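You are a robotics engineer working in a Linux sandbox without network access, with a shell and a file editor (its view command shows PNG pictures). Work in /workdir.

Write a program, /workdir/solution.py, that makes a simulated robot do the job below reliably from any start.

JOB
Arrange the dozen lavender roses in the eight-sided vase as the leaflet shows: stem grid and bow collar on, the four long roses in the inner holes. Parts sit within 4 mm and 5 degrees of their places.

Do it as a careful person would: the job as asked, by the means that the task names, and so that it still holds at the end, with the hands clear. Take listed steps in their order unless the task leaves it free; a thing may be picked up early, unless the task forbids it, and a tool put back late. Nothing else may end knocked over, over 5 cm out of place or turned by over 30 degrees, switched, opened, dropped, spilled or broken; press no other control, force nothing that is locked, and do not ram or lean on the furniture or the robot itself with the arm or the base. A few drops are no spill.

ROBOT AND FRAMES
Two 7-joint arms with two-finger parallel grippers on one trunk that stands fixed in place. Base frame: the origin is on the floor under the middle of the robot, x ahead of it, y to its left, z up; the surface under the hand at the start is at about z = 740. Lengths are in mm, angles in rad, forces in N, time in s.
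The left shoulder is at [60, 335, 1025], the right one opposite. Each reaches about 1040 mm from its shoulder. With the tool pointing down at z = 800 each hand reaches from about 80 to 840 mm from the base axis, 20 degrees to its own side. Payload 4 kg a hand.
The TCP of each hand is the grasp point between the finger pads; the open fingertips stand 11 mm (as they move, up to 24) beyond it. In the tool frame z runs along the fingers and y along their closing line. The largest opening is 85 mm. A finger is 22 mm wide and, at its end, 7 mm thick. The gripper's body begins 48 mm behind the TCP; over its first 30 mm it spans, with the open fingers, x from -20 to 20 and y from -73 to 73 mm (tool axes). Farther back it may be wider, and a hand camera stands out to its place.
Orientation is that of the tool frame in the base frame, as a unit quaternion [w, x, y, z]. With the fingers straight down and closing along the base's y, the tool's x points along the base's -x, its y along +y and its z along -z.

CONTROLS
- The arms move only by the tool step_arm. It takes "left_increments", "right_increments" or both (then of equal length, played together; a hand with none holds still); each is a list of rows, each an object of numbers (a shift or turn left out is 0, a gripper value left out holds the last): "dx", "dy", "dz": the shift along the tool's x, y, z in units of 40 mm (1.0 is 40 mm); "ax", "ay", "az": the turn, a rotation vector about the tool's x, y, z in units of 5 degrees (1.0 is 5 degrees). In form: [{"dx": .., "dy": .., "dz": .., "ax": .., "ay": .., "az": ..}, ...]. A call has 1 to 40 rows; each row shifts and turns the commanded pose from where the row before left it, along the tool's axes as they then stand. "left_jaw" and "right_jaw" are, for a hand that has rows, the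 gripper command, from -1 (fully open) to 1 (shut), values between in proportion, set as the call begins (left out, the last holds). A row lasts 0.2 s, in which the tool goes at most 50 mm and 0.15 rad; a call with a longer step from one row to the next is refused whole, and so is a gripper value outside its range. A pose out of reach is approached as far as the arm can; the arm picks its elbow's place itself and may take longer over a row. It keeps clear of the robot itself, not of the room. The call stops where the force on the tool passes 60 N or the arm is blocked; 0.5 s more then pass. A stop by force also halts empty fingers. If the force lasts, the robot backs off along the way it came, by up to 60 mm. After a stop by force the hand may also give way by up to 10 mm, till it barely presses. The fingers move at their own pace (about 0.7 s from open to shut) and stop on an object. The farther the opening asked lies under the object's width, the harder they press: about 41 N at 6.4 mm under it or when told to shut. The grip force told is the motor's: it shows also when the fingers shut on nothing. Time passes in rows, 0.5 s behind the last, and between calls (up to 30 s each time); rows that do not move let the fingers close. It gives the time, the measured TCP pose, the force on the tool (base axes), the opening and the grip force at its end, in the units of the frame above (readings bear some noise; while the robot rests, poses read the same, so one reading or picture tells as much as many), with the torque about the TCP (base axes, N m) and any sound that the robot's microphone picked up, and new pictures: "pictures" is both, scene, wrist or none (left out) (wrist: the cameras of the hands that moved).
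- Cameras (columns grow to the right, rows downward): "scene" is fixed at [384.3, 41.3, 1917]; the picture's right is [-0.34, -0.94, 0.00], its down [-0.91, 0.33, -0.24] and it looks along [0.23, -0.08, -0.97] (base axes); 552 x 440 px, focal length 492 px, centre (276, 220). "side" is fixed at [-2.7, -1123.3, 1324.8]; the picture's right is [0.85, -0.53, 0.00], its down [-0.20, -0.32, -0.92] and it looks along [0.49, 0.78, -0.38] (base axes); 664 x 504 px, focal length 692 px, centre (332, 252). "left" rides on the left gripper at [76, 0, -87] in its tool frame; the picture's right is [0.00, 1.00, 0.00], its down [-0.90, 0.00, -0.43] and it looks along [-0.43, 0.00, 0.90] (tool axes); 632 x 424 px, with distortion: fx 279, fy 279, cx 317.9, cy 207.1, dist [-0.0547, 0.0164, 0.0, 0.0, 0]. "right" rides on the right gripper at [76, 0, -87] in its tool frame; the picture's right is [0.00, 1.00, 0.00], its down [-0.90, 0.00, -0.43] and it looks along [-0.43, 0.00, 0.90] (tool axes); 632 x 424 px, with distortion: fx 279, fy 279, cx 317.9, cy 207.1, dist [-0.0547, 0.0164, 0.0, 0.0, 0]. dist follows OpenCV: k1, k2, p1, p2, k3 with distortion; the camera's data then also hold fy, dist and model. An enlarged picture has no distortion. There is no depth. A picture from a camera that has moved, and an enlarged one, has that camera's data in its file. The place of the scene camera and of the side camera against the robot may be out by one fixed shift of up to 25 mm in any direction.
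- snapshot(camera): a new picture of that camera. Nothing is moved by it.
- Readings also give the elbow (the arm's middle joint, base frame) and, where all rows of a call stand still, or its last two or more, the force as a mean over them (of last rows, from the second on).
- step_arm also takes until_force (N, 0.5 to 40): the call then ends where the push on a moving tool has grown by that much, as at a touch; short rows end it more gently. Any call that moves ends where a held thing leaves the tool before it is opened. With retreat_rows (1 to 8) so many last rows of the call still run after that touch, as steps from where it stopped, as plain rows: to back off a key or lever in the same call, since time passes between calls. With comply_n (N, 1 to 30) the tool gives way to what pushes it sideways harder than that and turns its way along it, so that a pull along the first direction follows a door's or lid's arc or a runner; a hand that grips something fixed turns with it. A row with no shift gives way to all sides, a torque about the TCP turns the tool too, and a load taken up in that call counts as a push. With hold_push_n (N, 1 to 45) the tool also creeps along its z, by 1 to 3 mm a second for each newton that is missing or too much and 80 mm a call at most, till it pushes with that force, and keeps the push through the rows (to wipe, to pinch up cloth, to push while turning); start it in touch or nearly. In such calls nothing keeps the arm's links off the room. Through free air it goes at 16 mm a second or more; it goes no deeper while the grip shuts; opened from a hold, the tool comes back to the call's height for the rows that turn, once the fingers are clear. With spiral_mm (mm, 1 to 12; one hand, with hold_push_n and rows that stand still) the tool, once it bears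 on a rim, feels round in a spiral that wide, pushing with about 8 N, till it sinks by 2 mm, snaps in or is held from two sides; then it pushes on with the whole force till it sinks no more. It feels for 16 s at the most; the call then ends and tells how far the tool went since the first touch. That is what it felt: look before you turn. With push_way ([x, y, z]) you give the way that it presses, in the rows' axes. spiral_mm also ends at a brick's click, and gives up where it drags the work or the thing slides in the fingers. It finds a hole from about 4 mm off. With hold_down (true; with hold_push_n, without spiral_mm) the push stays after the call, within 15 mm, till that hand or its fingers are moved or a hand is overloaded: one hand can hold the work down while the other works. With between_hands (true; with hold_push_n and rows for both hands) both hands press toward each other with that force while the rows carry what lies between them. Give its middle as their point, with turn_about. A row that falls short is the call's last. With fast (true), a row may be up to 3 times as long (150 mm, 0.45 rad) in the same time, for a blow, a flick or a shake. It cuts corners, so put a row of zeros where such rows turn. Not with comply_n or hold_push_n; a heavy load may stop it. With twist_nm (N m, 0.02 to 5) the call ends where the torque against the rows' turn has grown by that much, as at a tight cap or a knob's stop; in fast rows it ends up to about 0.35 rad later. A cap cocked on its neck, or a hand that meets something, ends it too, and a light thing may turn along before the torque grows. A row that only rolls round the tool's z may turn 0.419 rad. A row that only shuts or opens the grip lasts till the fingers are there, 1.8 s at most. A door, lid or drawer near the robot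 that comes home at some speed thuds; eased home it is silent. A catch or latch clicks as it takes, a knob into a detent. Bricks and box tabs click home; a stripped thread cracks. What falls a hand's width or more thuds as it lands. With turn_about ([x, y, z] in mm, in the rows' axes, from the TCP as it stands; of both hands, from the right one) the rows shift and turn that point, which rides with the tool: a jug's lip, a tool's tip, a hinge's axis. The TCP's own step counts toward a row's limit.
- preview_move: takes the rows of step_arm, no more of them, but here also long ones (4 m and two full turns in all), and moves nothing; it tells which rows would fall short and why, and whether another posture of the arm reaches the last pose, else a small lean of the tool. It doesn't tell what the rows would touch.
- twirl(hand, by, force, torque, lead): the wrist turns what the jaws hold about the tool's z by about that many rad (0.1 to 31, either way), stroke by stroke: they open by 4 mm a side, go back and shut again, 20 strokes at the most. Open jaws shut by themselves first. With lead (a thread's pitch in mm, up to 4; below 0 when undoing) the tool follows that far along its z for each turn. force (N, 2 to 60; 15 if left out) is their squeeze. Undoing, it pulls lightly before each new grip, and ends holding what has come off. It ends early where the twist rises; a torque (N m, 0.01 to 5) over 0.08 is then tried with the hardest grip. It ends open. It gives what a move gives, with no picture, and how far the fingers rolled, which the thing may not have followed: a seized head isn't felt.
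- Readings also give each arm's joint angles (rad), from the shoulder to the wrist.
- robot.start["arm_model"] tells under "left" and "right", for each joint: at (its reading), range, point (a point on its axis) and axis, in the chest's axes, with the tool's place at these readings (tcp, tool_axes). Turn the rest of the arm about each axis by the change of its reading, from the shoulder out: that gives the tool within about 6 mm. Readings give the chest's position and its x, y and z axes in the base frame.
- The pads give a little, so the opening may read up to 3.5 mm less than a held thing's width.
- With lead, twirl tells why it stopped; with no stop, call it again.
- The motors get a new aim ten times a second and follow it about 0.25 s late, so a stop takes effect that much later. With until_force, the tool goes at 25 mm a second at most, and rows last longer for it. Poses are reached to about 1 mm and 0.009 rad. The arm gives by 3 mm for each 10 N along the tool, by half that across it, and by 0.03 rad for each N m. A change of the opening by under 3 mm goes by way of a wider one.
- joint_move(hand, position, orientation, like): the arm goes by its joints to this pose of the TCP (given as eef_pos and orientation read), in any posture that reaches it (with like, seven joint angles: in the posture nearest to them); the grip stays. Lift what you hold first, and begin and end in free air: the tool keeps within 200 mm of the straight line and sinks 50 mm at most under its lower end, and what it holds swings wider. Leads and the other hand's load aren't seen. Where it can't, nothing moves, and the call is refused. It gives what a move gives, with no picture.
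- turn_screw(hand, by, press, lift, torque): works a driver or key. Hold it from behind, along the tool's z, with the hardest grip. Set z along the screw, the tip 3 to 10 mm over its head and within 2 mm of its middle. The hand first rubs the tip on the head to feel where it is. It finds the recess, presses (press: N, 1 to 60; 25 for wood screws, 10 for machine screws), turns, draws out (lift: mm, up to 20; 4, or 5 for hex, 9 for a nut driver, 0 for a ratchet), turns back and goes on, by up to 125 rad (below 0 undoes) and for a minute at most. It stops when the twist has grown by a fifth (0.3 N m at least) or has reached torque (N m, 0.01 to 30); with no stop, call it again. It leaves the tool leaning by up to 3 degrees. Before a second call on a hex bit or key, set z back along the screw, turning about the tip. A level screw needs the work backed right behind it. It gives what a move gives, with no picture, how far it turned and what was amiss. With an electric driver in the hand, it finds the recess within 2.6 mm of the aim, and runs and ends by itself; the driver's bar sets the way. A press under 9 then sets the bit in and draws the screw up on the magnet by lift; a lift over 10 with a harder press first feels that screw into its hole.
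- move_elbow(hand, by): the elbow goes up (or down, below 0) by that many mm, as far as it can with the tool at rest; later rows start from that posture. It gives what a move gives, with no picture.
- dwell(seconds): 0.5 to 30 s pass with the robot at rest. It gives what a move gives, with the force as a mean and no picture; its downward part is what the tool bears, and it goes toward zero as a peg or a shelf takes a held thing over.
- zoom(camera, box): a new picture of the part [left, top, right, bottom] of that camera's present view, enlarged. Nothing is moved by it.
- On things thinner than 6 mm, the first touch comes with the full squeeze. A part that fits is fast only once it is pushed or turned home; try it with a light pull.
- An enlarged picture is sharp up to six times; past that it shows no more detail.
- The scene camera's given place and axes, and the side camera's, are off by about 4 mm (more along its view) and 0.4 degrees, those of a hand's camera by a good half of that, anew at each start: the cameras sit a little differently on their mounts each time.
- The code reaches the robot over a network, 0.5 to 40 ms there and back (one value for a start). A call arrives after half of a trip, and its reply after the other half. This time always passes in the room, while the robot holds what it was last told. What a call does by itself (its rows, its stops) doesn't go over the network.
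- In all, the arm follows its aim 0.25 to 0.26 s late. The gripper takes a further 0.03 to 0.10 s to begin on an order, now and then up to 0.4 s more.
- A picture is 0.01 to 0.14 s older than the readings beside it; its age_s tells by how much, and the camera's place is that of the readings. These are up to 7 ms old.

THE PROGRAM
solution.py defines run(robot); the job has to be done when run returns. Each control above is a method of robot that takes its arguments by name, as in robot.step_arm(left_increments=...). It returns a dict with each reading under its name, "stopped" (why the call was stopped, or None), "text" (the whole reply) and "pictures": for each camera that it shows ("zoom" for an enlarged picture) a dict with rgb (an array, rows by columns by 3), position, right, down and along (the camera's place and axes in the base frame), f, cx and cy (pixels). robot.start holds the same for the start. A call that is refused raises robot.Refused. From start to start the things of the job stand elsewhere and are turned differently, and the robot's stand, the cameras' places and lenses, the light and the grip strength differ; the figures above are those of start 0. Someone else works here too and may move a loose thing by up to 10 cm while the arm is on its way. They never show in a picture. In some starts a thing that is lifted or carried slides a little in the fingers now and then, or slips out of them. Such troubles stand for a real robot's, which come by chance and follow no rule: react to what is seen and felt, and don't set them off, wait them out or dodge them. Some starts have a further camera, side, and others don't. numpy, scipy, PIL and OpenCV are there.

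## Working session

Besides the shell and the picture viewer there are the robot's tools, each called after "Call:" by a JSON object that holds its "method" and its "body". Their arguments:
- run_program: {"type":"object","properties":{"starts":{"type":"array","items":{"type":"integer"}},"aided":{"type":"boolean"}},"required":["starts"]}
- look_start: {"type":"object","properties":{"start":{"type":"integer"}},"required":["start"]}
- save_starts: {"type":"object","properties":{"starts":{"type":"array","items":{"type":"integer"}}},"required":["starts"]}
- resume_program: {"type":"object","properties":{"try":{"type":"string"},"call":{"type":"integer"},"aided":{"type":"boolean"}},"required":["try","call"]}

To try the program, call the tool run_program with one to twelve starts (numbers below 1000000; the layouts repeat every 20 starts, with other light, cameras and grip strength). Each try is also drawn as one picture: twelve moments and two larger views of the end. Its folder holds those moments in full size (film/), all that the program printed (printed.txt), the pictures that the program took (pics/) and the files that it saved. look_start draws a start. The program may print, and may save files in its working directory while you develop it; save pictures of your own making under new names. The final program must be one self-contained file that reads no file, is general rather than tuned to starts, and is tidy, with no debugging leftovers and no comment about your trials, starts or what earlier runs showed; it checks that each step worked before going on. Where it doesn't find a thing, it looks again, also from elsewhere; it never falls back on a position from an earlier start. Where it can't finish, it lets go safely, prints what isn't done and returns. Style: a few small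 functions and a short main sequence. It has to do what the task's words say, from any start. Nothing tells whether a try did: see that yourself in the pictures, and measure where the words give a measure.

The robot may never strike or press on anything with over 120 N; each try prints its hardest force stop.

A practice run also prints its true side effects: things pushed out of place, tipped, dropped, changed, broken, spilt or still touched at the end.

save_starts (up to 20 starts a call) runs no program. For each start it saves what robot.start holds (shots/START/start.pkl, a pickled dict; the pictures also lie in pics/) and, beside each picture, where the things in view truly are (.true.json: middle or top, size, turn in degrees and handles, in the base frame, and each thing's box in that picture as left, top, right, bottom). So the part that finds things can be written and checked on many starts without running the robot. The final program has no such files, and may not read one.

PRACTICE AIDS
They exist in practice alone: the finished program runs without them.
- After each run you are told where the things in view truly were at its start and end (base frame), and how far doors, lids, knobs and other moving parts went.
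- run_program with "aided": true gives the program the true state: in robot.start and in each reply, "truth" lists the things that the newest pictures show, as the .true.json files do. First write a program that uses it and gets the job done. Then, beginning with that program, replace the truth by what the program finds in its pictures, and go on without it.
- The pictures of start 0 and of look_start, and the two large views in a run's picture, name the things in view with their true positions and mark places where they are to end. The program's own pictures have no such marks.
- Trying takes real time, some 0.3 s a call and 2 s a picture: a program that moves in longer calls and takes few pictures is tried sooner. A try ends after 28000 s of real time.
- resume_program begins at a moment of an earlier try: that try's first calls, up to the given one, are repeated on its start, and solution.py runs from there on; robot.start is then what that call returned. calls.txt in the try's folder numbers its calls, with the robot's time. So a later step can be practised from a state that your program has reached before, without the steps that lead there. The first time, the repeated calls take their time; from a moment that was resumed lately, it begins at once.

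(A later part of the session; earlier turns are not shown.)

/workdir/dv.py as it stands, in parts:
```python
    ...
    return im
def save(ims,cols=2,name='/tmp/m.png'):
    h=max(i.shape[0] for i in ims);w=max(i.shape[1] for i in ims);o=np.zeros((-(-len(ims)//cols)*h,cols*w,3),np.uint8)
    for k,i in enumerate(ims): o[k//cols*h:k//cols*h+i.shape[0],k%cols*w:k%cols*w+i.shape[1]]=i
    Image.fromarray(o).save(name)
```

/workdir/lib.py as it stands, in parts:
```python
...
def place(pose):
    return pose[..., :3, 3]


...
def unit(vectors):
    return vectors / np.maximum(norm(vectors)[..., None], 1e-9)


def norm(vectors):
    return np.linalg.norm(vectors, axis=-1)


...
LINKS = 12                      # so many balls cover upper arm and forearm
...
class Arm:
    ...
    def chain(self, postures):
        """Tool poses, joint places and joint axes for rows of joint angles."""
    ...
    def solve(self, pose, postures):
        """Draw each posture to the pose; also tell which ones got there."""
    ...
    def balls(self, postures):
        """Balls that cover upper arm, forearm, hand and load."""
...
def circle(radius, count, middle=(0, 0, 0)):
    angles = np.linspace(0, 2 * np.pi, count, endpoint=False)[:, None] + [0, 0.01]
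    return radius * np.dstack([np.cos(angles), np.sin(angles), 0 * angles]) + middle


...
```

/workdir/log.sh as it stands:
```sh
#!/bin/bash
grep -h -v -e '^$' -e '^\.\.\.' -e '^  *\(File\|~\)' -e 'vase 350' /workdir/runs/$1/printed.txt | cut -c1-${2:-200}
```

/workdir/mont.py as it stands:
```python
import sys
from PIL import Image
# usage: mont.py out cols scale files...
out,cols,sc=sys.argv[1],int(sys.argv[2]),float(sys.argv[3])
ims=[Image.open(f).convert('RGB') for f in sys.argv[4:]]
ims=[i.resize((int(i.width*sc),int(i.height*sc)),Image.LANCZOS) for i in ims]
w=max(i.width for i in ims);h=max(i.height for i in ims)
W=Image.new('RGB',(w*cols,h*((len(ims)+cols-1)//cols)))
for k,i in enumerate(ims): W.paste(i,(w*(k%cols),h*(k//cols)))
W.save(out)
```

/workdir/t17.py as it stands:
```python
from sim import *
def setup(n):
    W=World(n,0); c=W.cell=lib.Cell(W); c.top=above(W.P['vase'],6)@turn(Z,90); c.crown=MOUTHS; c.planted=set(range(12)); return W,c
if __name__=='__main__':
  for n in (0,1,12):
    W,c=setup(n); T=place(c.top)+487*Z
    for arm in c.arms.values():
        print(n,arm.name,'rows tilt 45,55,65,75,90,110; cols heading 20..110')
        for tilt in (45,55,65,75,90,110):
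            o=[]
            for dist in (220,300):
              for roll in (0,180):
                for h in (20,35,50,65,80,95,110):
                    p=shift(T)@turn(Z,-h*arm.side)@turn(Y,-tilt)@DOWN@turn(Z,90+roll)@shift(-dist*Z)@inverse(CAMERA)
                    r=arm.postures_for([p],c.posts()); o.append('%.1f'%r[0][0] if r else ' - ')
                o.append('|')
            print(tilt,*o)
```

```bash
cd /workdir && head -1 runs/031_start2/printed.txt; cat > t19.py <<'E'
from t17 import *
import re,glob
rows=[]
for d in sorted(glob.glob('runs/031*')):
    for l in open(d+'/printed.txt'):
        if l[:3] in('HOP','REF'):
            l=l.replace('np.float64','');v=np.array([float(x) for x in re.findall(r'-?\d+\.\d+',l)]); rows.append((d[9:],l[:3],l.split()[1],v))
W,c=setup(2)
if __name__=='__main__':
  print(len(rows), np.percentile([np.abs(v[7:14]-v[21:28]).max() for _,k,_,v in rows if k=='HOP'],[50,90,95,99]))
  for i,(d,k,h,v) in enumerate(rows):
    e=np.abs(v[7:14]-v[21:28]).max() if k=='HOP' else 9
    if e>0.06:
        a=c.arms[1 if h=='left' else -1]; T,P,_=a.chain(v[None,7:14])
        print(i,d,k,h[0],'like',v[7:14],'diff',v[21:28]-v[7:14] if k=='HOP' else '',v[28:],'tcp',place(T)[0].round(),'elb',P[0,3].round(),'wr',P[0,5].round())
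E
python3 t19.py | head -60
```

```text
range [-2.95 -2.1  -2.95  0.13 -2.95 -1.94 -2.95] [2.95 2.1  2.95 2.43 2.95 1.94 2.95]
961 [0.04 0.48 0.9  2.46]
0 start13 HOP l like [-0.2   0.17 -0.36  1.49  0.06  1.5   1.67] diff [ 0.05 -0.    0.07  0.   -0.01  0.    0.01] [4.4] tcp [ 435.  292. 1108.] elb [ 126.  349. 1440.] wr [ 435.  292. 1417.]
2 start13 HOP l like [-0.7   0.14 -0.32  1.51  0.04  1.5  -0.4 ] diff [ 0.08 -0.    0.09  0.   -0.01  0.    0.01] [3.7] tcp [ 393.  481. 1110.] elb [  99.  370. 1442.] wr [ 393.  482. 1420.]
5 start13 HOP r like [-0.5   0.07 -0.32  1.58  0.02  1.49 -0.61] diff [ 0.07 -0.    0.07  0.   -0.01  0.    0.01] [3.6] tcp [ 392. -399. 1110.] elb [  83. -349. 1445.] wr [ 393. -399. 1419.]
16 start13 HOP l like [-1.97  0.71 -2.57  2.03 -0.38  0.6   0.81] diff [ 0.04  0.01  0.    0.    0.06 -0.02 -0.06] [4.2] tcp [ 323.  117. 1310.] elb [ -60.  574. 1347.] wr [ 181.  378. 1397.]
17 start13 HOP r like [-0.7   0.92 -1.6   0.98 -0.23  1.56  1.14] diff [ 0.01 -0.11  0.27  0.   -0.24  0.05  0.15] [4.4] tcp [ 498. -152. 1311.] elb [ 305. -553. 1284.] wr [ 574. -439. 1401.]
23 start13 HOP r like [-0.7   0.91 -1.56  0.98 -0.26  1.56  1.16] diff [ 0.01 -0.1   0.24  0.   -0.21  0.05  0.13] [3.4] tcp [ 498. -152. 1311.] elb [ 302. -551. 1289.] wr [ 574. -439. 1401.]
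24 start13 REF r like [-1.02  1.05 -1.6   1.04 -1.3   1.85  2.03] diff  [] tcp [ 374. -433. 1524.] elb [ 237. -645. 1241.] wr [ 536. -615. 1333.]
34 start13 HOP l like [-2.37  0.67 -2.79  2.09 -0.66  0.62  0.94] diff [ 0.07  0.01  0.01  0.    0.08 -0.04 -0.07] [4.3] tcp [ 310.  110. 1309.] elb [-138.  498. 1356.] wr [ 137.  352. 1395.]
35 start13 HOP r like [-0.7   0.96 -1.68  0.98 -0.15  1.55  1.09] diff [ 0.01 -0.15  0.35  0.   -0.32  0.07  0.19] [5.8] tcp [ 498. -153. 1311.] elb [ 313. -558. 1272.] wr [ 574. -439. 1401.]
36 start13 REF r like [-0.37  1.37 -1.74  1.09 -0.91  1.94  2.08] diff  [] tcp [ 408. -245. 1371.] elb [ 439. -490. 1115.] wr [ 660. -282. 1196.]
37 start13 HOP r like [-0.58  1.   -1.47  1.02 -0.61  1.72  1.55] diff [ 0.06 -0.18  0.45  0.01 -0.33  0.18  0.18] [2.8] tcp [ 437. -142. 1342.] elb [ 346. -532. 1259.] wr [ 618. -392. 1331.]
38 start13 REF r like [-0.47  1.18 -1.6   1.05 -0.76  1.83  1.81] diff  [] tcp [ 403. -179. 1369.] elb [ 399. -518. 1189.] wr [ 646. -339. 1263.]
44 start13 REF r like [-0.37  1.37 -1.74  1.09 -0.91  1.94  2.08] diff  [] tcp [ 408. -245. 1371.] elb [ 439. -490. 1115.] wr [ 660. -282. 1196.]
51 start13 HOP r like [-1.27  0.88 -2.49  1.52 -0.16  1.42  1.28] diff [-0.84 -0.5   0.33 -0.   -0.71  0.53  0.78] [4.4] tcp [ 186. -179. 1372.] elb [ 139. -644. 1295.] wr [ 272. -447. 1501.]
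52 start13 HOP r like [-0.7   0.94 -1.63  0.98 -0.2   1.55  1.12] diff [ 0.01 -0.13  0.31  0.   -0.28  0.06  0.17] [4.3] tcp [ 498. -153. 1311.] elb [ 308. -555. 1280.] wr [ 574. -439. 1401.]
53 start13 HOP r like [-1.22  0.7  -1.87  1.25 -0.49  1.6   1.66] diff [-0.04 -0.07  0.1   0.   -0.11  0.05  0.09] [3.7] tcp [ 331. -197. 1393.] elb [ 139. -587. 1349.] wr [ 402. -483. 1487.]
55 start13 HOP r like [-1.07  0.47 -2.31  1.68  0.22  1.44  1.92] diff [ 0.06  0.03  0.01  0.    0.04  0.01 -0.05] [2.9] tcp [ 231.  -98. 1181.] elb [ 135. -500. 1403.] wr [ 232. -209. 1470.]
57 start13 HOP l like [-2.09  0.5  -2.68  1.53 -0.37  0.94  0.58] diff [ 0.07  0.01  0.02  0.    0.06 -0.02 -0.04] [2.5] tcp [ 333.   97. 1443.] elb [ -54.  494. 1396.] wr [ 184.  349. 1542.]
58 start13 HOP l like [-1.88  0.32 -2.58  0.98 -0.15  1.3   0.29] diff [ 0.07  0.01  0.02 -0.01  0.06  0.   -0.03] [2.1] tcp [ 343.  105. 1544.] elb [   5.  448. 1425.] wr [ 179.  339. 1663.]
59 start13 HOP r like [-1.14  0.75 -2.66  1.71  0.46  0.72  0.99] diff [-0.94 -0.25 -0.03  0.   -1.29  0.22  1.09] [6.1] tcp [ 248.  -28. 1432.] elb [ 162. -596. 1335.] wr [ 191. -326. 1493.]
61 start13 HOP l like [-1.99  0.5  -2.55  1.56 -0.48  0.97  0.8 ] diff [ 0.07  0.02  0.01  0.    0.07 -0.03 -0.05] [3.7] tcp [ 334.   95. 1432.] elb [ -36.  504. 1396.] wr [ 213.  364. 1526.]
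63 start13 HOP r like [-0.58  1.06 -1.67  0.86 -0.16  1.65  1.14] diff [ 0.01 -0.14  0.37 -0.   -0.32  0.07  0.17] [5.7] tcp [ 513. -151. 1299.] elb [ 357. -541. 1236.] wr [ 625. -433. 1361.]
64 start13 REF r like [-0.78  1.26 -1.52  0.66 -0.67  1.91  1.07] diff  [] tcp [ 540. -370. 1333.] elb [ 336. -617. 1160.] wr [ 641. -645. 1233.]
65 start13 REF r like [-0.78  1.26 -1.52  0.66 -0.67  1.91  1.07] diff  [] tcp [ 540. -370. 1333.] elb [ 336. -617. 1160.] wr [ 641. -645. 1233.]
73 start13 HOP r like [-1.32  0.46 -2.59  1.17 -0.38  1.75  1.34] diff [ 0.07  0.02 -0.    0.    0.05 -0.02 -0.04] [2.6] tcp [  73. -110. 1422.] elb [  88. -511. 1404.] wr [ 189. -312. 1625.]
75 start13 HOP r like [-0.87  0.84 -1.6   1.17 -0.31  1.4   1.16] diff [ 0.01 -0.12  0.23  0.   -0.22  0.07  0.15] [2.7] tcp [ 483. -155. 1312.] elb [ 250. -573. 1311.] wr [ 523. -448. 1404.]
76 start13 HOP r like [-1.43  1.12 -2.3   1.41 -0.36  1.5   2.21] diff [-0.3  -0.52  0.71  0.   -0.63  0.52  0.59] [5.6] tcp [ 250. -326. 1414.] elb [  96. -706. 1211.] wr [ 316. -629. 1422.]
79 start13 HOP l like [-2.12  0.47 -2.69  1.19 -0.3   1.16  0.41] diff [ 0.06  0.01  0.   -0.01  0.07 -0.01 -0.04] [3.6] tcp [ 317.  142. 1549.] elb [ -53.  481. 1402.] wr [ 146.  387. 1627.]
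88 start13 HOP r like [-0.74  1.21 -2.54  1.29  0.13  1.64  1.24] diff [-0.42 -0.61  1.03 -0.02 -0.9   0.36  0.91] [8.2] tcp [ 273. -230. 1367.] elb [ 339. -606. 1179.] wr [ 441. -477. 1446.]
89 start13 HOP r like [-0.52  1.04 -1.75  0.75 -0.02  1.73  1.05] diff [-0.   -0.15  0.45 -0.   -0.4   0.05  0.19] [3.3] tcp [ 512. -148. 1310.] elb [ 366. -518. 1244.] wr [ 622. -423. 1399.]
99 start13 HOP r like [-0.89  1.01 -1.79  1.27 -0.15  1.28  1.08] diff [-0.02 -0.26  0.45  0.   -0.46  0.15  0.33] [3.3] tcp [ 482. -158. 1301.] elb [ 272. -611. 1255.] wr [ 523. -458. 1367.]
105 start13 HOP r like [-1.24  0.77 -2.37  1.45 -0.61  1.62  0.96] diff [-0.45 -0.29  0.22 -0.   -0.38  0.4   0.36] [3.8] tcp [  95. -189. 1428.] elb [ 138. -609. 1330.] wr [ 294. -410. 1517.]
106 start13 HOP r like [-1.12  0.89 -2.06  1.05 -0.15  1.5   1.11] diff [-0.1  -0.3   0.61 -0.01 -0.61  0.21  0.37] [2.5] tcp [ 416. -256. 1431.] elb [ 186. -627. 1295.] wr [ 417. -559. 1497.]
108 start13 HOP r like [-1.4   1.2  -2.47  1.91 -0.38  0.82  0.89] diff [-0.66 -0.63  0.49 -0.01 -0.81  0.86  0.75] [4.3] tcp [ 222. -204. 1411.] elb [ 109. -718. 1181.] wr [ 257. -508. 1364.]
111 start13 HOP l like [-1.91  0.32 -2.58  0.98 -0.18  1.31  0.3 ] diff [ 0.07  0.01  0.01 -0.    0.05 -0.   -0.03] [3.5] tcp [ 343.  105. 1544.] elb [   2.  445. 1426.] wr [ 179.  339. 1663.]
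112 start13 HOP r like [-1.22  0.68 -2.68  1.48  0.44  1.24  0.89] diff [ 0.9  -1.05  2.59  0.   -1.5   0.49  1.2 ] [7.4] tcp [ 276.  -96. 1392.] elb [ 135. -582. 1354.] wr [ 190. -345. 1554.]
115 start13 HOP r like [-0.9   0.98 -1.75  1.27 -0.2   1.28  1.11] diff [-0.01 -0.24  0.4   0.   -0.41  0.13  0.29] [6.1] tcp [ 482. -158. 1301.] elb [ 266. -608. 1264.] wr [ 523. -458. 1367.]
116 start13 REF r like [-0.99  1.24 -1.79  1.33 -0.47  1.57  2.14] diff  [] tcp [ 403. -274. 1319.] elb [ 267. -668. 1166.] wr [ 540. -545. 1261.]
118 start13 HOP r like [-0.96  1.08 -1.65  1.31 -0.52  1.52  1.9 ] diff [ 0.03 -0.24  0.42  0.   -0.33  0.21  0.24] [2.] tcp [ 429. -224. 1315.] elb [ 260. -638. 1230.] wr [ 541. -512. 1295.]
119 start13 HOP r like [-0.99  1.24 -1.79  1.33 -0.47  1.57  2.14] diff [-0.02 -0.28  0.46  0.   -0.36  0.24  0.29] [1.6] tcp [ 403. -274. 1319.] elb [ 267. -668. 1166.] wr [ 540. -545. 1261.]
120 start13 HOP r like [-1.62  0.9  -2.12  1.49 -0.65  1.59  1.98] diff [-0.11 -0.13  0.15 -0.   -0.16  0.15  0.15] [2.5] tcp [ 226. -280. 1415.] elb [  29. -654. 1292.] wr [ 297. -580. 1439.]
121 start13 HOP r like [-2.25  0.55 -2.45  1.66 -0.82  1.6   1.82] diff [ 0.08  0.03  0.    0.    0.05 -0.06 -0.05] [1.9] tcp [ 187. -149. 1375.] elb [ -89. -488. 1386.] wr [ 203. -436. 1491.]
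122 start13 HOP r like [-1.33  0.43 -2.33  1.75  0.06  1.44  1.82] diff [ 0.09  0.04  0.02 -0.    0.05  0.   -0.07] [3.3] tcp [ 222. -127. 1160.] elb [  85. -501. 1409.] wr [ 245. -234. 1449.]
124 start13 HOP r like [-0.7   0.31 -2.56  2.24  0.61  1.21  1.84] diff [ 0.1   0.02  0.06  0.    0.02  0.02 -0.05] [4.1] tcp [ 144. -114. 1021.] elb [ 145. -424. 1426.] wr [  31. -157. 1306.]
125 start13 HOP r like [-0.95  0.47 -2.04  1.93  0.66  1.94  1.29] diff [-0.08 -0.06 -0.    0.   -0.01 -0.06  0.08] [2.6] tcp [ 276. -358. 1103.] elb [ 155. -488. 1404.] wr [ 265. -195. 1366.]
127 start13 REF r like [-0.81  1.42 -1.11  1.53 -0.6   1.33  1.16] diff  [] tcp [ 499. -172. 1039.] elb [ 341. -636. 1094.] wr [ 568. -464.  962.]
129 start13 REF r like [-0.81  1.42 -1.11  1.53 -0.6   1.33  1.16] diff  [] tcp [ 499. -172. 1039.] elb [ 341. -636. 1094.] wr [ 568. -464.  962.]
133 start13 HOP r like [-0.7   0.91 -1.57  0.98 -0.26  1.56  1.15] diff [ 0.01 -0.1   0.24 -0.   -0.21  0.05  0.12] [2.3] tcp [ 498. -152. 1311.] elb [ 303. -551. 1288.] wr [ 574. -439. 1401.]
134 start13 HOP r like [-1.4   0.73 -1.75  1.36 -0.5   1.37  1.42] diff [-0.02 -0.1   0.15 -0.   -0.16  0.08  0.11] [3.1] tcp [ 428. -253. 1358.] elb [  94. -604. 1343.] wr [ 390. -551. 1434.]
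139 start13 HOP r like [-0.93  0.77 -2.75  1.32  0.51  1.52  0.84] diff [-0.51 -0.15  0.21 -0.01 -0.56 -0.08  0.48] [4.6] tcp [ 237. -130. 1410.] elb [ 219. -573. 1330.] wr [ 215. -386. 1582.]
142 start13 HOP r like [-0.7   0.94 -1.63  0.98 -0.19  1.55  1.11] diff [ 0.   -0.13  0.3   0.01 -0.28  0.06  0.17] [4.5] tcp [ 498. -152. 1311.] elb [ 309. -555. 1279.] wr [ 574. -439. 1401.]
143 start13 HOP r like [-0.93  0.83 -1.99  1.13 -0.15  1.53  1.5 ] diff [-0.09 -0.19  0.32  0.   -0.35  0.09  0.25] [2.8] tcp [ 375. -165. 1383.] elb [ 231. -585. 1313.] wr [ 447. -445. 1494.]
144 start13 HOP r like [-1.17  0.86 -2.66  1.28  0.18  1.46  1.71] diff [-0.49 -0.23  0.34 -0.   -0.64  0.11  0.53] [2.3] tcp [ 241. -192. 1444.] elb [ 167. -628. 1303.] wr [ 249. -476. 1566.]
149 start13 HOP r like [-0.78  0.85 -2.38  1.08  0.25  1.84  1.19] diff [-0.13 -0.1   0.19 -0.   -0.2  -0.02  0.19] [2.7] tcp [ 302. -191. 1358.] elb [ 271. -564. 1304.] wr [ 387. -414. 1555.]
150 start13 HOP r like [-0.51  1.05 -1.8   0.75  0.02  1.73  1.03] diff [ 0.02 -0.21  0.68 -0.   -0.59  0.09  0.28] [3.4] tcp [ 513. -148. 1310.] elb [ 370. -519. 1238.] wr [ 623. -423. 1399.]
157 start13 HOP l like [-1.71  0.76 -2.4   1.96 -0.25  0.66  0.81] diff [-0.05 -0.03  0.01 -0.   -0.1   0.03  0.1 ] [4.6] tcp [ 337.  124. 1310.] elb [   5.  612. 1333.] wr [ 228.  399. 1399.]
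160 start13 HOP r like [-0.69  1.29 -2.73  1.43  0.56  0.94  1.36] diff [-0.59 -0.93  1.49 -0.01 -2.08  0.82  1.24] [5.6] tcp [ 369. -190. 1518.] elb [ 362. -599. 1143.] wr [ 407. -485. 1432.]
163 start13 HOP r like [-1.42  1.1  -2.22  1.55 -0.97  1.6   1.09] diff [-0.12 -0.16  0.2  -0.   -0.18  0.23  0.12] [4.3] tcp [ 138. -362. 1493.] elb [ 100. -702. 1219.] wr [ 332. -583. 1395.]
164 start13 HOP r like [-0.9   0.94 -1.69  1.27 -0.27  1.3   1.17] diff [-0.01 -0.16  0.27  0.   -0.28  0.09  0.2 ] [2.4] tcp [ 482. -158. 1301.] elb [ 258. -602. 1277.] wr [ 523. -458. 1366.]Traceback (most recent call last):
  File "/workdir/t19.py", line 15, in <module>
    print(i,d,k,h[0],'like',v[7:14],'diff',v[21:28]-v[7:14] if k=='HOP' else '',v[28:],'tcp',place(T)[0].round(),'elb',P[0,3].round(),'wr',P[0,5].round())
    ~~~~~^^^^^^^^^^^^^^^^^^^^^^^^^^^^^^^^^^^^^^^^^^^^^^^^^^^^^^^^^^^^^^^^^^^^^^^^^^^^^^^^^^^^^^^^^^^^^^^^^^^^^^^^^^^^^^^^^^^^^^^^^^^^^^^^^^^^^^^^^^^^^^^^^
BrokenPipeError: [Errno 32] Broken pipe
```

```bash
cd /workdir && cat > t20.py <<'E'
from t19 import *
import matplotlib; matplotlib.use('Agg'); import matplotlib.pyplot as plt
def sw(a,q):
    T,P,_=a.chain(q[None]); s,e,w=P[0,1],P[0,3],P[0,5]; n=unit(w-s); u=unit(Z-n*n[2]); v=np.cross(u,n)*a.side
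    return np.degrees(np.arctan2((e-s)@v,(e-s)@u)),e,w
fig,ax=plt.subplots(2,3,figsize=(15,9))
for d,k,h,v in rows:
    a=c.arms[1 if h=='left' else -1]; r=int(h!='left'); s,e,w=sw(a,v[7:14])
    if k=='REF':
        ax[r,0].plot(s,e[2],'rx'); ax[r,1].plot(v[8],v[9],'rx'); ax[r,2].plot(e[1],e[0],'rx'); continue
    s2,e2,w2=sw(a,v[21:28]); big=np.abs(v[7:14]-v[21:28]).max()>0.13
    for j,(p,q) in enumerate((((s,s2),(e[2],e2[2])),((v[8],v[22]),(v[9],v[23])),((e[1],e2[1]),(e[0],e2[0])))):
        if big: ax[r,j].plot(p,q,'-',c='orange',lw=.6); ax[r,j].plot(p[1],q[1],'k.',ms=4)
        else: ax[r,j].plot(p[0],q[0],'g.',ms=3)
plt.tight_layout(); plt.savefig('/tmp/m.png',dpi=80)
E
python3 t20.py 2>&1 | tail -3
```

```text
    import matplotlib; matplotlib.use('Agg'); import matplotlib.pyplot as plt
    ^^^^^^^^^^^^^^^^^
ModuleNotFoundError: No module named 'matplotlib'
```

```bash
cd /workdir && cat > t20.py <<'E'
from t19 import *
def sw(a,q):
    T,P,_=a.chain(q[None]); s,e,w=P[0,1],P[0,3],P[0,5]; n=unit(w-s); u=unit(Z-n*n[2]); v=np.cross(u,n)*a.side
    return np.degrees(np.arctan2((e-s)@v,(e-s)@u)),e,w
def feats(a,q):
    s,e,w=sw(a,q); return [(s,e[2]),(q[1],q[2]),(e[1]*a.side,e[0])]
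L=[((-60,120),(1000,1500)),((-.5,1.8),(-3,.5)),((250,800),(-300,500))]
if __name__=='__main__':
  im=np.full((800,1200,3),255,np.uint8)
  px=lambda r,j,p:(int(400*j+400*(p[0]-L[j][0][0])/np.ptp(L[j][0])),int(400*r+400-400*(p[1]-L[j][1][0])/np.ptp(L[j][1])))
  for d,k,h,v in rows:
    a=c.arms[1 if h=='left' else -1]; r=int(h!='left'); F=feats(a,v[7:14])
    for j in range(3):
        if k=='REF': cv2.circle(im,px(r,j,F[j]),3,(0,0,255),1); continue
        G=feats(a,v[21:28])
        if np.abs(v[7:14]-v[21:28]).max()>0.13: cv2.line(im,px(r,j,F[j]),px(r,j,G[j]),(0,170,255),1); cv2.circle(im,px(r,j,G[j]),2,(0,0,0),-1)
        else: cv2.circle(im,px(r,j,F[j]),2,(0,170,0),-1)
  im[400]=0; im[:,[400,800]]=0; cv2.imwrite('/tmp/m.png',im)
E
python3 t20.py 2>&1 | tail -3
```

```text
(no output)
```

View /tmp/m.png

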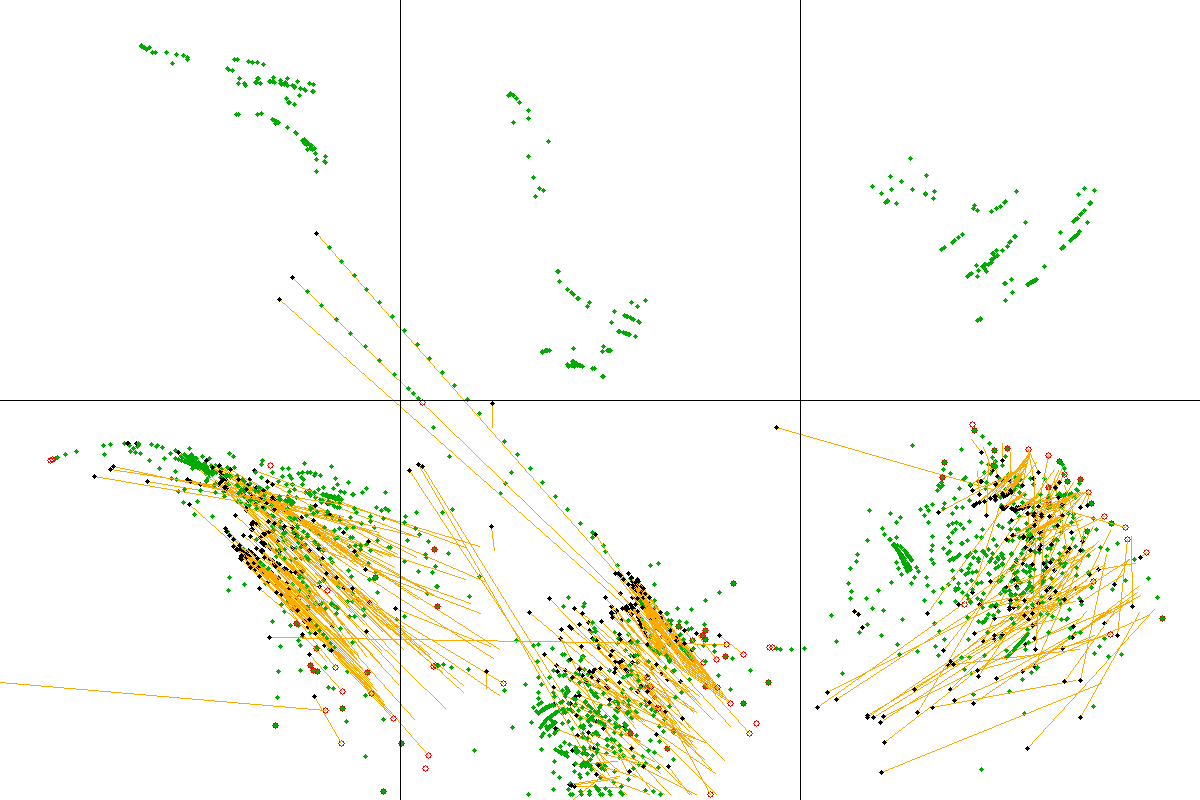

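```bash
cd /workdir && cat > t21.py <<'E'
from t20 import *
from scipy.stats import rankdata
a=c.arms[-1]
R=[(k,v) for d,k,h,v in rows if h=='right' and np.abs(v[:7]-v[7:14]).max()>0.3]
bad=np.array([k=='REF' or np.abs(v[7:14]-v[21:28]).max()>0.13 for k,v in R]); Q=np.array([v[7:14] for k,v in R]); Q0=np.array([v[:7] for k,v in R])
print(len(R),bad.sum())
auc=lambda f:(rankdata(f,axis=0)[bad].mean(0)-(bad.sum()+1)/2)/(~bad).sum()
T,P,A=a.chain(Q); J=np.concatenate([np.cross(A,place(T)[:,None]-P)/1000,A],2); sv=np.linalg.svd(J)[1]
print('q',auc(Q),'dq',auc(Q-Q0),'|dq|',auc(np.abs(Q-Q0)),'sv',auc(sv),'elb',auc(P[:,3]),'wr',auc(P[:,5]),'tcp',auc(place(T)))
S=np.array([sw(a,q)[0] for q in Q]);S0=np.array([sw(a,q)[0] for q in Q0]); print('sw',auc(S),auc(S-S0))
near=a.solve(T,Q0)[0]; print('vs nearest ik',auc(norm(near-Q)))
B=a.balls(Q); G=np.array(list(product(range(-300,900,60),range(-1100,200,60),range(700,1900,60))))
D=np.stack([(norm(b[:,None,:3]-G)-b[:,None,3]).min(0) for b in B]); u=auc(D); i=u.argmin(); print(G[i],u[i],np.percentile(D[bad,i],[10,50,90]),np.percentile(D[~bad,i],[1,10,50]))
for (k,v),n,b in list(zip(R,near,bad))[:60]:
    if k=='HOP' and b: print('%4.0f ->like %4.0f got %4.0f ik %4.0f'%tuple(sw(a,q)[0] for q in (v[:7],v[7:14],v[21:28],n)), v[21:28])
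E
python3 t21.py
```

```text
701 241
q [0.49 0.92 0.66 0.29 0.27 0.5  0.36] dq [0.52 0.85 0.43 0.46 0.42 0.55 0.55] |dq| [0.41 0.74 0.73 0.42 0.4  0.6  0.54] sv [0.61 0.24 0.81 0.7  0.87 0.52] elb [0.76 0.17 0.08] wr [0.83 0.17 0.27] tcp [0.77 0.21 0.69]
sw 0.7929821396355764 0.7053310481688616
vs nearest ik 0.5679325275121775
[ 180 -680  880] 0.07207288471946596 [211.62 284.19 310.65] [261.45 300.16 335.05]
  83 ->like   75 got   59 ik   87 [-0.69  0.81 -1.33  0.98 -0.47  1.61  1.28]
 114 ->like   73 got   58 ik   87 [-0.69  0.81 -1.33  0.98 -0.47  1.61  1.28]
  95 ->like   80 got   59 ik  106 [-0.69  0.81 -1.33  0.98 -0.47  1.61  1.28]
  68 ->like  107 got   38 ik  124 [-2.11  0.39 -2.16  1.52 -0.88  1.95  2.05]
  38 ->like   77 got   58 ik   48 [-0.69  0.8  -1.32  0.98 -0.48  1.62  1.29]
  27 ->like   91 got   39 ik  113 [-2.08  0.5  -2.69  1.71 -0.83  0.94  2.07]
  90 ->like   84 got   62 ik  105 [-0.57  0.92 -1.3   0.86 -0.48  1.72  1.32]
  75 ->like   69 got   54 ik   78 [-0.86  0.72 -1.36  1.17 -0.54  1.47  1.31]
  54 ->like  112 got   52 ik   93 [-1.73  0.61 -1.58  1.42 -0.99  2.02  2.8 ]
  29 ->like  134 got   51 ik  134 [-1.16  0.59 -1.52  1.28 -0.77  2.    2.15]
  51 ->like   90 got   63 ik   44 [-0.52  0.89 -1.3   0.74 -0.42  1.79  1.24]
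```

```bash
cd /workdir && cat >> t21.py <<'E'
print('----')
for lo in np.arange(0.4,1.5,0.1):
    m=(Q[:,1]>=lo)&(Q[:,1]<lo+.1); print('%.1f n%d bad%d ref%d'%(lo,m.sum(),bad[m].sum(),sum(k=='REF' for (k,v),x in zip(R,m) if x)),end=' | ')
print()
for (k,v),b,p in zip(R,bad,P):
    if not b and v[8]>0.92: print('ok ',v[:7],v[7:14],p[3].round(),p[5].round(),v[28:])
for (k,v),b,p in list(zip(R,bad,P)):
    if b and v[8]<0.62: print(k,v[:7],v[7:14],v[21:28],v[28:])
E
python3 t21.py | sed -n '/----/,$p' | tr -s ' ' | head -50
```

```text
----
0.4 n49 bad0 ref0 | 0.5 n93 bad1 ref0 | 0.6 n66 bad5 ref0 | 0.7 n52 bad10 ref0 | 0.8 n65 bad31 ref1 | 0.9 n85 bad62 ref4 | 1.0 n73 bad42 ref4 | 1.1 n26 bad24 ref1 | 1.2 n32 bad31 ref5 | 1.3 n16 bad16 ref5 | 1.4 n9 bad9 ref7 | 
ok [-0.78 1.25 -1.5 0.66 -0.69 1.92 1.08] [-0.64 0.94 -1.85 1.68 -0.25 1.94 1.52] [ 323. -542. 1276.] [ 436. -254. 1330.] [4.1]
ok [-1.12 0.81 -2.22 1.02 0.07 1.39 0.59] [-0.51 1.05 -1.78 0.75 0.01 1.73 1.04] [ 369. -519. 1240.] [ 623. -423. 1399.] [2.4]
ok [-1.03 0.41 -2.04 1.93 0.65 1.89 1.37] [-0.88 0.94 -1.57 1.73 0.03 1.64 1.23] [ 266. -596. 1278.] [ 476. -364. 1253.] [2.5]
ok [-0.88 0.94 -1.56 1.73 0.03 1.63 1.24] [-0.84 1.18 -1.33 1.63 -0.29 1.48 1.2 ] [ 309. -625. 1192.] [ 544. -427. 1123.] [1.6]
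ok [-1.66 0.63 -2.31 1.27 -0.46 1.57 2.24] [-0.67 0.94 -2.48 1.6 0.4 1.4 1.16] [ 315. -552. 1276.] [ 310. -308. 1475.] [3.9]
ok [-0.68 0.94 -2.47 1.6 0.39 1.39 1.18] [-0.17 1.02 -2.3 1.92 0.63 1.34 0.61] [ 409. -405. 1248.] [ 252. -159. 1365.] [2.2]
ok [-1.1 0.82 -2.27 1.02 0.13 1.38 0.56] [-0.5 1.08 -1.87 0.75 0.09 1.73 1. ] [ 376. -519. 1229.] [ 623. -423. 1399.] [2.2]
ok [-1.01 0.86 -1.79 1.34 -0.19 1.22 1.03] [-0.83 1.25 -1.46 1.38 -0.03 1.55 1.1 ] [ 320. -631. 1162.] [ 592. -473. 1155.] [2.2]
ok [-0.83 1.24 -1.44 1.38 -0.04 1.55 1.12] [-0.77 0.97 -2.23 1.76 0.29 1.86 1.19] [ 297. -580. 1267.] [ 349. -297. 1393.] [2.7]
ok [-0.63 0.9 -2.13 0.83 0.34 1.46 1.16] [-0.59 1.02 -1.57 0.86 -0.25 1.66 1.19] [ 350. -537. 1249.] [ 624. -432. 1362.] [2.5]
ok [-1.14 0.73 -2.31 1.92 0.15 1.63 1.13] [-2.02 1.07 -2.41 2. -0.69 1.94 0.57] [-113. -654. 1231.] [ 149. -537. 1358.] [3.1]
ok [-0.57 0.92 -1.29 0.86 -0.49 1.72 1.32] [-0.35 1.09 -2.1 0.14 -0.02 1.94 1.12] [ 402. -472. 1226.] [ 660. -531. 1395.] [3.4]
ok [-0.51 1.25 -1.99 1.07 -0.65 1.95 1.33] [-0.52 1.04 -1.74 0.75 -0.03 1.73 1.06] [ 365. -519. 1245.] [ 623. -424. 1398.] [2.4]
ok [-1.36 0.75 -2.29 1.31 -0.16 1.03 0.65] [-0.51 1.05 -1.78 0.75 0. 1.73 1.04] [ 369. -519. 1240.] [ 623. -424. 1398.] [4.3]
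ok [-0.5 0.7 -2.47 1.8 0.88 1.54 1.62] [-0.81 0.99 -2.71 1.55 0.57 1.72 1.79] [ 289. -595. 1258.] [ 274. -398. 1503.] [1.7]
ok [-1.01 0.83 -1.61 1.01 -0.5 1.94 2.01] [-0.51 1.05 -1.78 0.75 0.01 1.73 1.04] [ 369. -519. 1240.] [ 623. -423. 1399.] [3.5]
ok [-1.49 0.75 -2.29 1.4 0.06 1.46 1.57] [-0.93 1. -2.95 2.05 0.8 1.66 1.11] [ 256. -624. 1255.] [ 131. -379. 1407.] [2.9]
ok [-1.19 0.79 -2.34 0.96 -0.42 1.94 1.12] [-0.46 1.03 -1.84 0.51 -0.12 1.94 1.29] [ 374. -499. 1248.] [ 627. -461. 1431.] [2.8]
ok [-0.46 1.02 -1.82 0.52 -0.15 1.93 1.3 ] [-0.59 1.03 -1.58 0.86 -0.24 1.66 1.19] [ 351. -537. 1248.] [ 625. -433. 1361.] [1.6]
ok [-0.58 1.02 -1.56 0.86 -0.26 1.66 1.2 ] [-1.15 1.09 -1.33 1.7 0.43 1.94 1.29] [ 201. -673. 1223.] [ 477. -545. 1143.] [3.8]
ok [-1.09 0.61 -2.07 0.83 -0.24 1.68 1.06] [-0.59 1.02 -1.56 0.86 -0.26 1.66 1.2 ] [ 349. -537. 1251.] [ 625. -433. 1361.] [2.1]
ok [-0.58 0.61 -0.68 1.69 -0.55 1.94 1.69] [-0.9 1.03 -1.72 1. 0.18 1.3 1.45] [ 272. -619. 1245.] [ 552. -553. 1372.] [3.3]
ok [-0.69 0.81 -1.33 0.98 -0.47 1.62 1.28] [-1.03 0.99 -2.36 1.39 0.27 1.94 1.94] [ 224. -639. 1259.] [ 370. -467. 1477.] [3.7]
ok [-0.69 1.61 -1.96 1.08 -0.83 1.95 1.46] [-0.56 0.96 -2.1 1.46 0.06 1.6 1.64] [ 343. -524. 1269.] [ 428. -263. 1422.] [3.3]
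ok [-0.3 0.94 -2.06 0.38 -0.48 1.94 1. ] [-0.67 0.99 -1.51 0.82 -0.85 1.94 1.16] [ 326. -554. 1262.] [ 612. -488. 1374.] [2.1]
ok [-1.32 0.56 -2.14 1.03 -0.24 1.3 0.63] [-0.59 1.02 -1.56 0.86 -0.26 1.66 1.2 ] [ 349. -537. 1250.] [ 625. -433. 1361.] [4.2]
ok [-0.99 0.69 -2.33 2.01 0.46 1.15 1.13] [-1.73 0.99 -2.49 2.17 -0.1 0.95 0.55] [ -12. -674. 1258.] [ 180. -438. 1337.] [2.6]
ok [-0.58 0.92 -1.29 0.86 -0.49 1.71 1.32] [-0.51 1.05 -1.64 0.56 -0.42 1.82 1.01] [ 370. -517. 1239.] [ 645. -481. 1386.] [2.2]
ok [-0.27 0.37 -2.26 2.06 1.16 1.31 1.49] [-0.65 1.07 -2.39 2.43 0.91 1.46 1.4 ] [ 342. -566. 1229.] [ 199. -287. 1251.] [4.5]
ok [-0.65 1.07 -2.39 2.43 0.91 1.46 1.4 ] [-0.8 1.09 -1.71 1.4 0.97 1.84 1.43] [ 309. -605. 1224.] [ 546. -409. 1292.] [3.3]
ok [-0.81 1.06 -1.66 1.4 0.93 1.81 1.46] [-0.75 1.01 -1.67 1.19 0.38 1.7 1.27] [ 311. -580. 1253.] [ 567. -423. 1344.] [2.3]
ok [-1.01 0.76 -1.55 1.38 -0.65 1.72 1.54] [-1.35 1.01 -2.4 1.89 -0.32 1.44 1.28] [ 121. -680. 1251.] [ 269. -439. 1389.] [2.8]
ok [-0.86 0.72 -1.36 1.17 -0.54 1.48 1.31] [-0.83 0.98 -0.93 1.69 -0.06 1.86 1.25] [ 289. -592. 1262.] [ 523. -472. 1090.] [2.8]
ok [-2.09 0.4 -1.82 1.67 -1.17 1.76 1.71] [-2.57 0.96 -2.92 2.18 -0.86 0.93 1.39] [-239. -500. 1267.] [ 34. -384. 1370.] [3.5]
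ok [-1.24 0.85 -2.22 1.15 -0.09 1.26 0.72] [-0.52 1.04 -1.76 0.75 -0.02 1.73 1.05] [ 367. -519. 1243.] [ 623. -424. 1399.] [2.6]
ok [-0.52 1.03 -1.72 0.75 -0.05 1.73 1.07] [-1.11 1.05 -2.18 1.34 -0.02 1.52 1.49] [ 206. -663. 1238.] [ 415. -530. 1431.] [2.8]
ok [-1.16 0.99 -2.09 1.33 -0.12 1.53 1.58] [-1.71 1.07 -2.64 1.93 0.01 1.3 1.91] [ -9. -692. 1229.] [ 156. -491. 1406.] [2.2]
ok [-0.69 0.81 -1.33 0.98 -0.47 1.61 1.28] [-1.16 0.96 -1.11 1.64 -0.27 1.94 1.09] [ 190. -647. 1269.] [ 473. -584. 1147.] [3.7]
ok [-1.16 0.96 -1.11 1.65 -0.26 1.94 1.09] [-1.04 0.94 -0.95 1.33 -0.01 1.7 1.69] [ 223. -624. 1278.] [ 522. -636. 1182.] [2.5]
ok [-0.7 0.81 -1.34 0.99 -0.47 1.61 1.28] [-1.32 1.12 -2.06 1.8 0.03 1.45 2.32] [ 139. -697. 1215.] [ 366. -506. 1319.] [4.1]
ok [-0.87 0.83 -1.8 1.09 -0.22 1.81 1.61] [-0.51 1.05 -1.79 0.75 0.01 1.73 1.04] [ 369. -519. 1239.] [ 623. -423. 1399.] [2.3]
ok [-0.69 0.81 -1.33 0.98 -0.47 1.61 1.29] [-1.1 0.94 -2.21 1.07 0.34 1.17 1.75] [ 199. -638. 1276.] [ 403. -558. 1502.] [3.9]
ok [-1.14 0.8 -2.23 0.96 0.04 1.45 0.61] [-0.51 1.05 -1.78 0.75 0. 1.73 1.04] [ 369. -519. 1240.] [ 623. -424. 1399.] [2.3]
ok [-0.54 1.01 -2.44 0.84 0.1 1.93 1.35] [-0.52 1.04 -1.76 0.75 -0.02 1.73 1.05] [ 367. -519. 1243.] [ 623. -424. 1399.] [2.6]
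ok [-1.29 0.7 -2.02 1.3 -0.35 1.43 1.51] [-0.52 1.03 -1.74 0.75 -0.04 1.73 1.06] [ 365. -519. 1245.] [ 623. -424. 1399.] [2.7]
ok [-1.12 0.8 -2.21 1.02 0.06 1.38 0.6 ] [-0.51 1.05 -1.77 0.75 -0. 1.73 1.04] [ 368. -519. 1241.] [ 623. -423. 1399.] [2.3]
ok [-0.87 0.55 -2.33 0.59 -0.05 1.94 1.34] [-0.51 1.04 -1.76 0.75 -0.01 1.73 1.05] [ 368. -519. 1242.] [ 623. -423. 1399.] [2.2]
ok [-0.52 0.9 -1.31 0.74 -0.41 1.79 1.24] [-1.07 0.93 -1.78 1.53 -0.63 1.18 1.67] [ 207. -629. 1283.] [ 460. -455. 1349.] [3.1]
```

```bash
cd /workdir && cat > t22.py <<'E'
from t20 import *
from scipy.stats import rankdata
a=c.arms[-1]
for s in ('start13','start2','start5','start7'):
    R=[(k,v) for d,k,h,v in rows if d==s and h=='right' and np.abs(v[:7]-v[7:14]).max()>0.3]
    bad=np.array([k=='REF' or np.abs(v[7:14]-v[21:28]).max()>0.13 for k,v in R]); Q=np.array([v[7:14] for k,v in R])
    auc=lambda f:(rankdata(f,axis=0)[bad].mean(0)-(bad.sum()+1)/2)/(~bad).sum()
    B=a.balls(Q); G=np.array(list(product(range(-300,900,60),range(-1100,200,60),range(700,1900,60))))
    D=np.stack([(norm(b[:,None,:3]-G)-b[:,None,3]).min(0) for b in B]); u=auc(D); i=u.argmin()
    print(s,len(R),bad.sum(),sum(k=='REF' for k,v in R),G[i],u[i].round(2),np.percentile(D[bad,i],[10,50,90]),np.percentile(D[~bad,i],[1,10,50]),auc(Q))
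    print('   ',*['%.1f:%d/%d'%(lo,bad[m].sum(),m.sum()) for lo in np.arange(.5,1.5,.1) for m in [(Q[:,1]>=lo)&(Q[:,1]<lo+.1)]])
E
python3 t22.py; python3 mont.py /tmp/m.png 2 1 shots/13/pics/000_scene.png shots/7/pics/000_scene.png shots/2/pics/000_scene.png shots/5/pics/000_scene.png
```

```text
start13 175 48 8 [ 180 -620  940] 0.07 [140.98 210.18 229.85] [172.75 222.15 258.71] [0.46 0.92 0.62 0.27 0.29 0.58 0.43]
    0.5:0/26 0.6:2/15 0.7:4/15 0.8:10/24 0.9:8/14 1.0:7/12 1.1:6/7 1.2:7/8 1.3:2/2 1.4:2/2
start2 179 61 14 [ 120 -800  760] 0.07 [366.69 452.54 470.77] [437.26 466.55 480.76] [0.45 0.91 0.61 0.34 0.25 0.53 0.38]
    0.5:0/20 0.6:1/17 0.7:2/17 0.8:10/14 0.9:16/24 1.0:8/17 1.1:6/6 1.2:5/5 1.3:3/3 1.4:2/2
start5 177 63 5 [ 180 -560  940] 0.09 [115.2  157.41 180.51] [147.83 169.79 209.82] [0.58 0.9  0.72 0.22 0.22 0.45 0.29]
    0.5:1/22 0.6:1/18 0.7:1/12 0.8:3/11 0.9:16/21 1.0:9/19 1.1:8/9 1.2:11/11 1.3:6/6 1.4:5/5
start7 170 69 7 [ 300 -860  940] 0.04 [256.48 368.72 407.19] [365.86 401.02 493.14] [0.5  0.93 0.69 0.34 0.31 0.48 0.35]
    0.5:0/25 0.6:1/16 0.7:3/8 0.8:8/16 0.9:22/26 1.0:18/25 1.1:4/4 1.2:8/8 1.3:5/5 1.4:0/0
```

View /tmp/m.png

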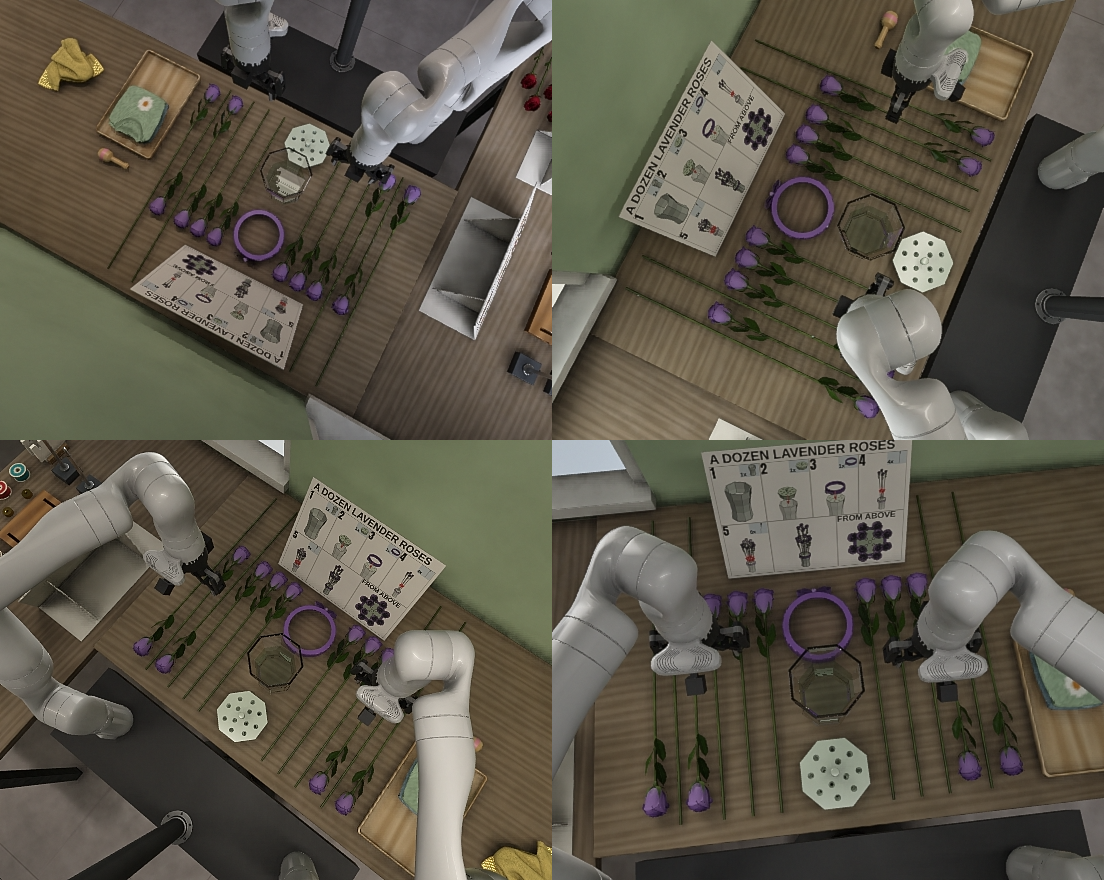

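```bash
cd /workdir && cat > t23.py <<'E'
from t20 import *
a=c.arms[-1]; O=[]
for d,k,h,v in rows:
    if h=='right' and k=='HOP' and np.abs(v[:7]-v[7:14]).max()>0.3:
        A,B=[a.balls(np.linspace(v[:7],q,15))[:,LINKS:,:3] for q in (v[7:14],v[21:28])]
        dev=norm(A[:,None]-B[None]).min(0).max()
        O.append((sw(a,v[7:14])[0],v[8],v[9],dev,np.abs(v[7:14]-v[21:28]).max(),v[28],np.abs(v[:7]-v[7:14]).max()))
O=np.array(O)
for j,edges in ((0,np.arange(-60,190,15)),(1,np.arange(0,1.6,.15))):
  for lo,hi in zip(edges,edges[1:]):
    m=(O[:,j]>=lo)&(O[:,j]<hi)
    if m.any(): print('%6.2f n%3d dev'%(lo,m.sum()),np.percentile(O[m,3],[50,90,100]).round(),'dq',np.percentile(O[m,4],[50,90,100]))
print(O[np.argsort(-O[:,3])[:14]]); print(O[np.argsort(-O[:,5])[:6]])
E
python3 t23.py
```

```text
-15.00 n  6 dev [2. 6. 7.] dq [0.05 0.13 0.16]
  0.00 n  9 dev [1. 4. 7.] dq [0.05 0.12 0.21]
 15.00 n 95 dev [2. 4. 8.] dq [0.04 0.06 0.11]
 30.00 n 53 dev [2. 4. 6.] dq [0.03 0.07 0.12]
 45.00 n 56 dev [2. 4. 9.] dq [0.03 0.06 0.19]
 60.00 n 92 dev [ 2. 14. 26.] dq [0.03 0.3  0.43]
 75.00 n151 dev [  3.  27. 472.] dq [0.04 0.39 3.7 ]
 90.00 n111 dev [  4.  31. 476.] dq [0.05 1.12 3.83]
105.00 n 50 dev [ 19. 127. 610.] dq [0.61 1.59 3.96]
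120.00 n 24 dev [ 14. 105. 180.] dq [0.5  1.21 1.79]
135.00 n 10 dev [ 67. 209. 293.] dq [1.09 1.95 2.08]
150.00 n  9 dev [ 73. 229. 332.] dq [1.25 1.77 1.99]
165.00 n  1 dev [36. 36. 36.] dq [0.76 0.76 0.76]
  0.00 n  8 dev [1. 6. 7.] dq [0.04 0.17 0.21]
  0.15 n 16 dev [2. 4. 7.] dq [0.04 0.1  0.1 ]
  0.30 n122 dev [2. 3. 6.] dq [0.04 0.06 0.12]
  0.45 n118 dev [2. 3. 9.] dq [0.03 0.06 0.19]
  0.60 n 89 dev [  2.   8. 188.] dq [0.03 0.12 2.7 ]
  0.75 n 93 dev [  3.  60. 293.] dq [0.04 0.71 1.8 ]
  0.90 n118 dev [ 10.  32. 332.] dq [0.27 0.45 1.72]
  1.05 n 57 dev [ 13.  53. 472.] dq [0.43 1.06 3.7 ]
  1.20 n 35 dev [ 22. 427. 610.] dq [0.96 3.03 3.96]
  1.35 n  5 dev [16. 41. 56.] dq [0.57 0.91 1.04]
[[107.19   1.32  -2.01 610.16   3.96  18.9    0.38]
 [107.04   1.31  -1.99 528.37   3.57   9.6    0.53]
 [100.52   1.25  -1.88 475.61   3.83   9.5    0.82]
 [ 82.35   1.06  -1.67 471.55   3.7   17.8    0.34]
 [110.95   1.23  -2.16 465.47   3.36  24.1    0.51]
 [119.64   1.26  -2.5  370.15   2.53  10.5    0.9 ]
 [151.88   1.02  -2.95 331.96   1.72   8.6    1.1 ]
 [149.32   0.81  -2.77 292.63   1.8    8.8    2.74]
 [164.88   1.18  -2.95 203.67   1.66   7.7    0.77]
 [148.37   1.31  -2.77 199.89   1.93  10.6    0.98]
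 [102.88   0.7   -2.78 187.53   2.67   7.3    0.73]
 [131.74   0.98  -2.73 180.13   1.33   8.7    0.91]
 [138.95   1.25  -2.65 174.79   1.85  10.1    0.96]
 [149.31   0.93  -2.95 173.3    1.65   7.6    0.99]]
[[110.95   1.23  -2.16 465.47   3.36  24.1    0.51]
 [107.19   1.32  -2.01 610.16   3.96  18.9    0.38]
 [ 83.45   0.81  -2.13   3.66   0.01  18.5    3.62]
 [ 82.35   1.06  -1.67 471.55   3.7   17.8    0.34]
 [ 98.5    1.2   -1.94 167.01   1.96  10.6    1.92]
 [148.37   1.31  -2.77 199.89   1.93  10.6    0.98]]
```

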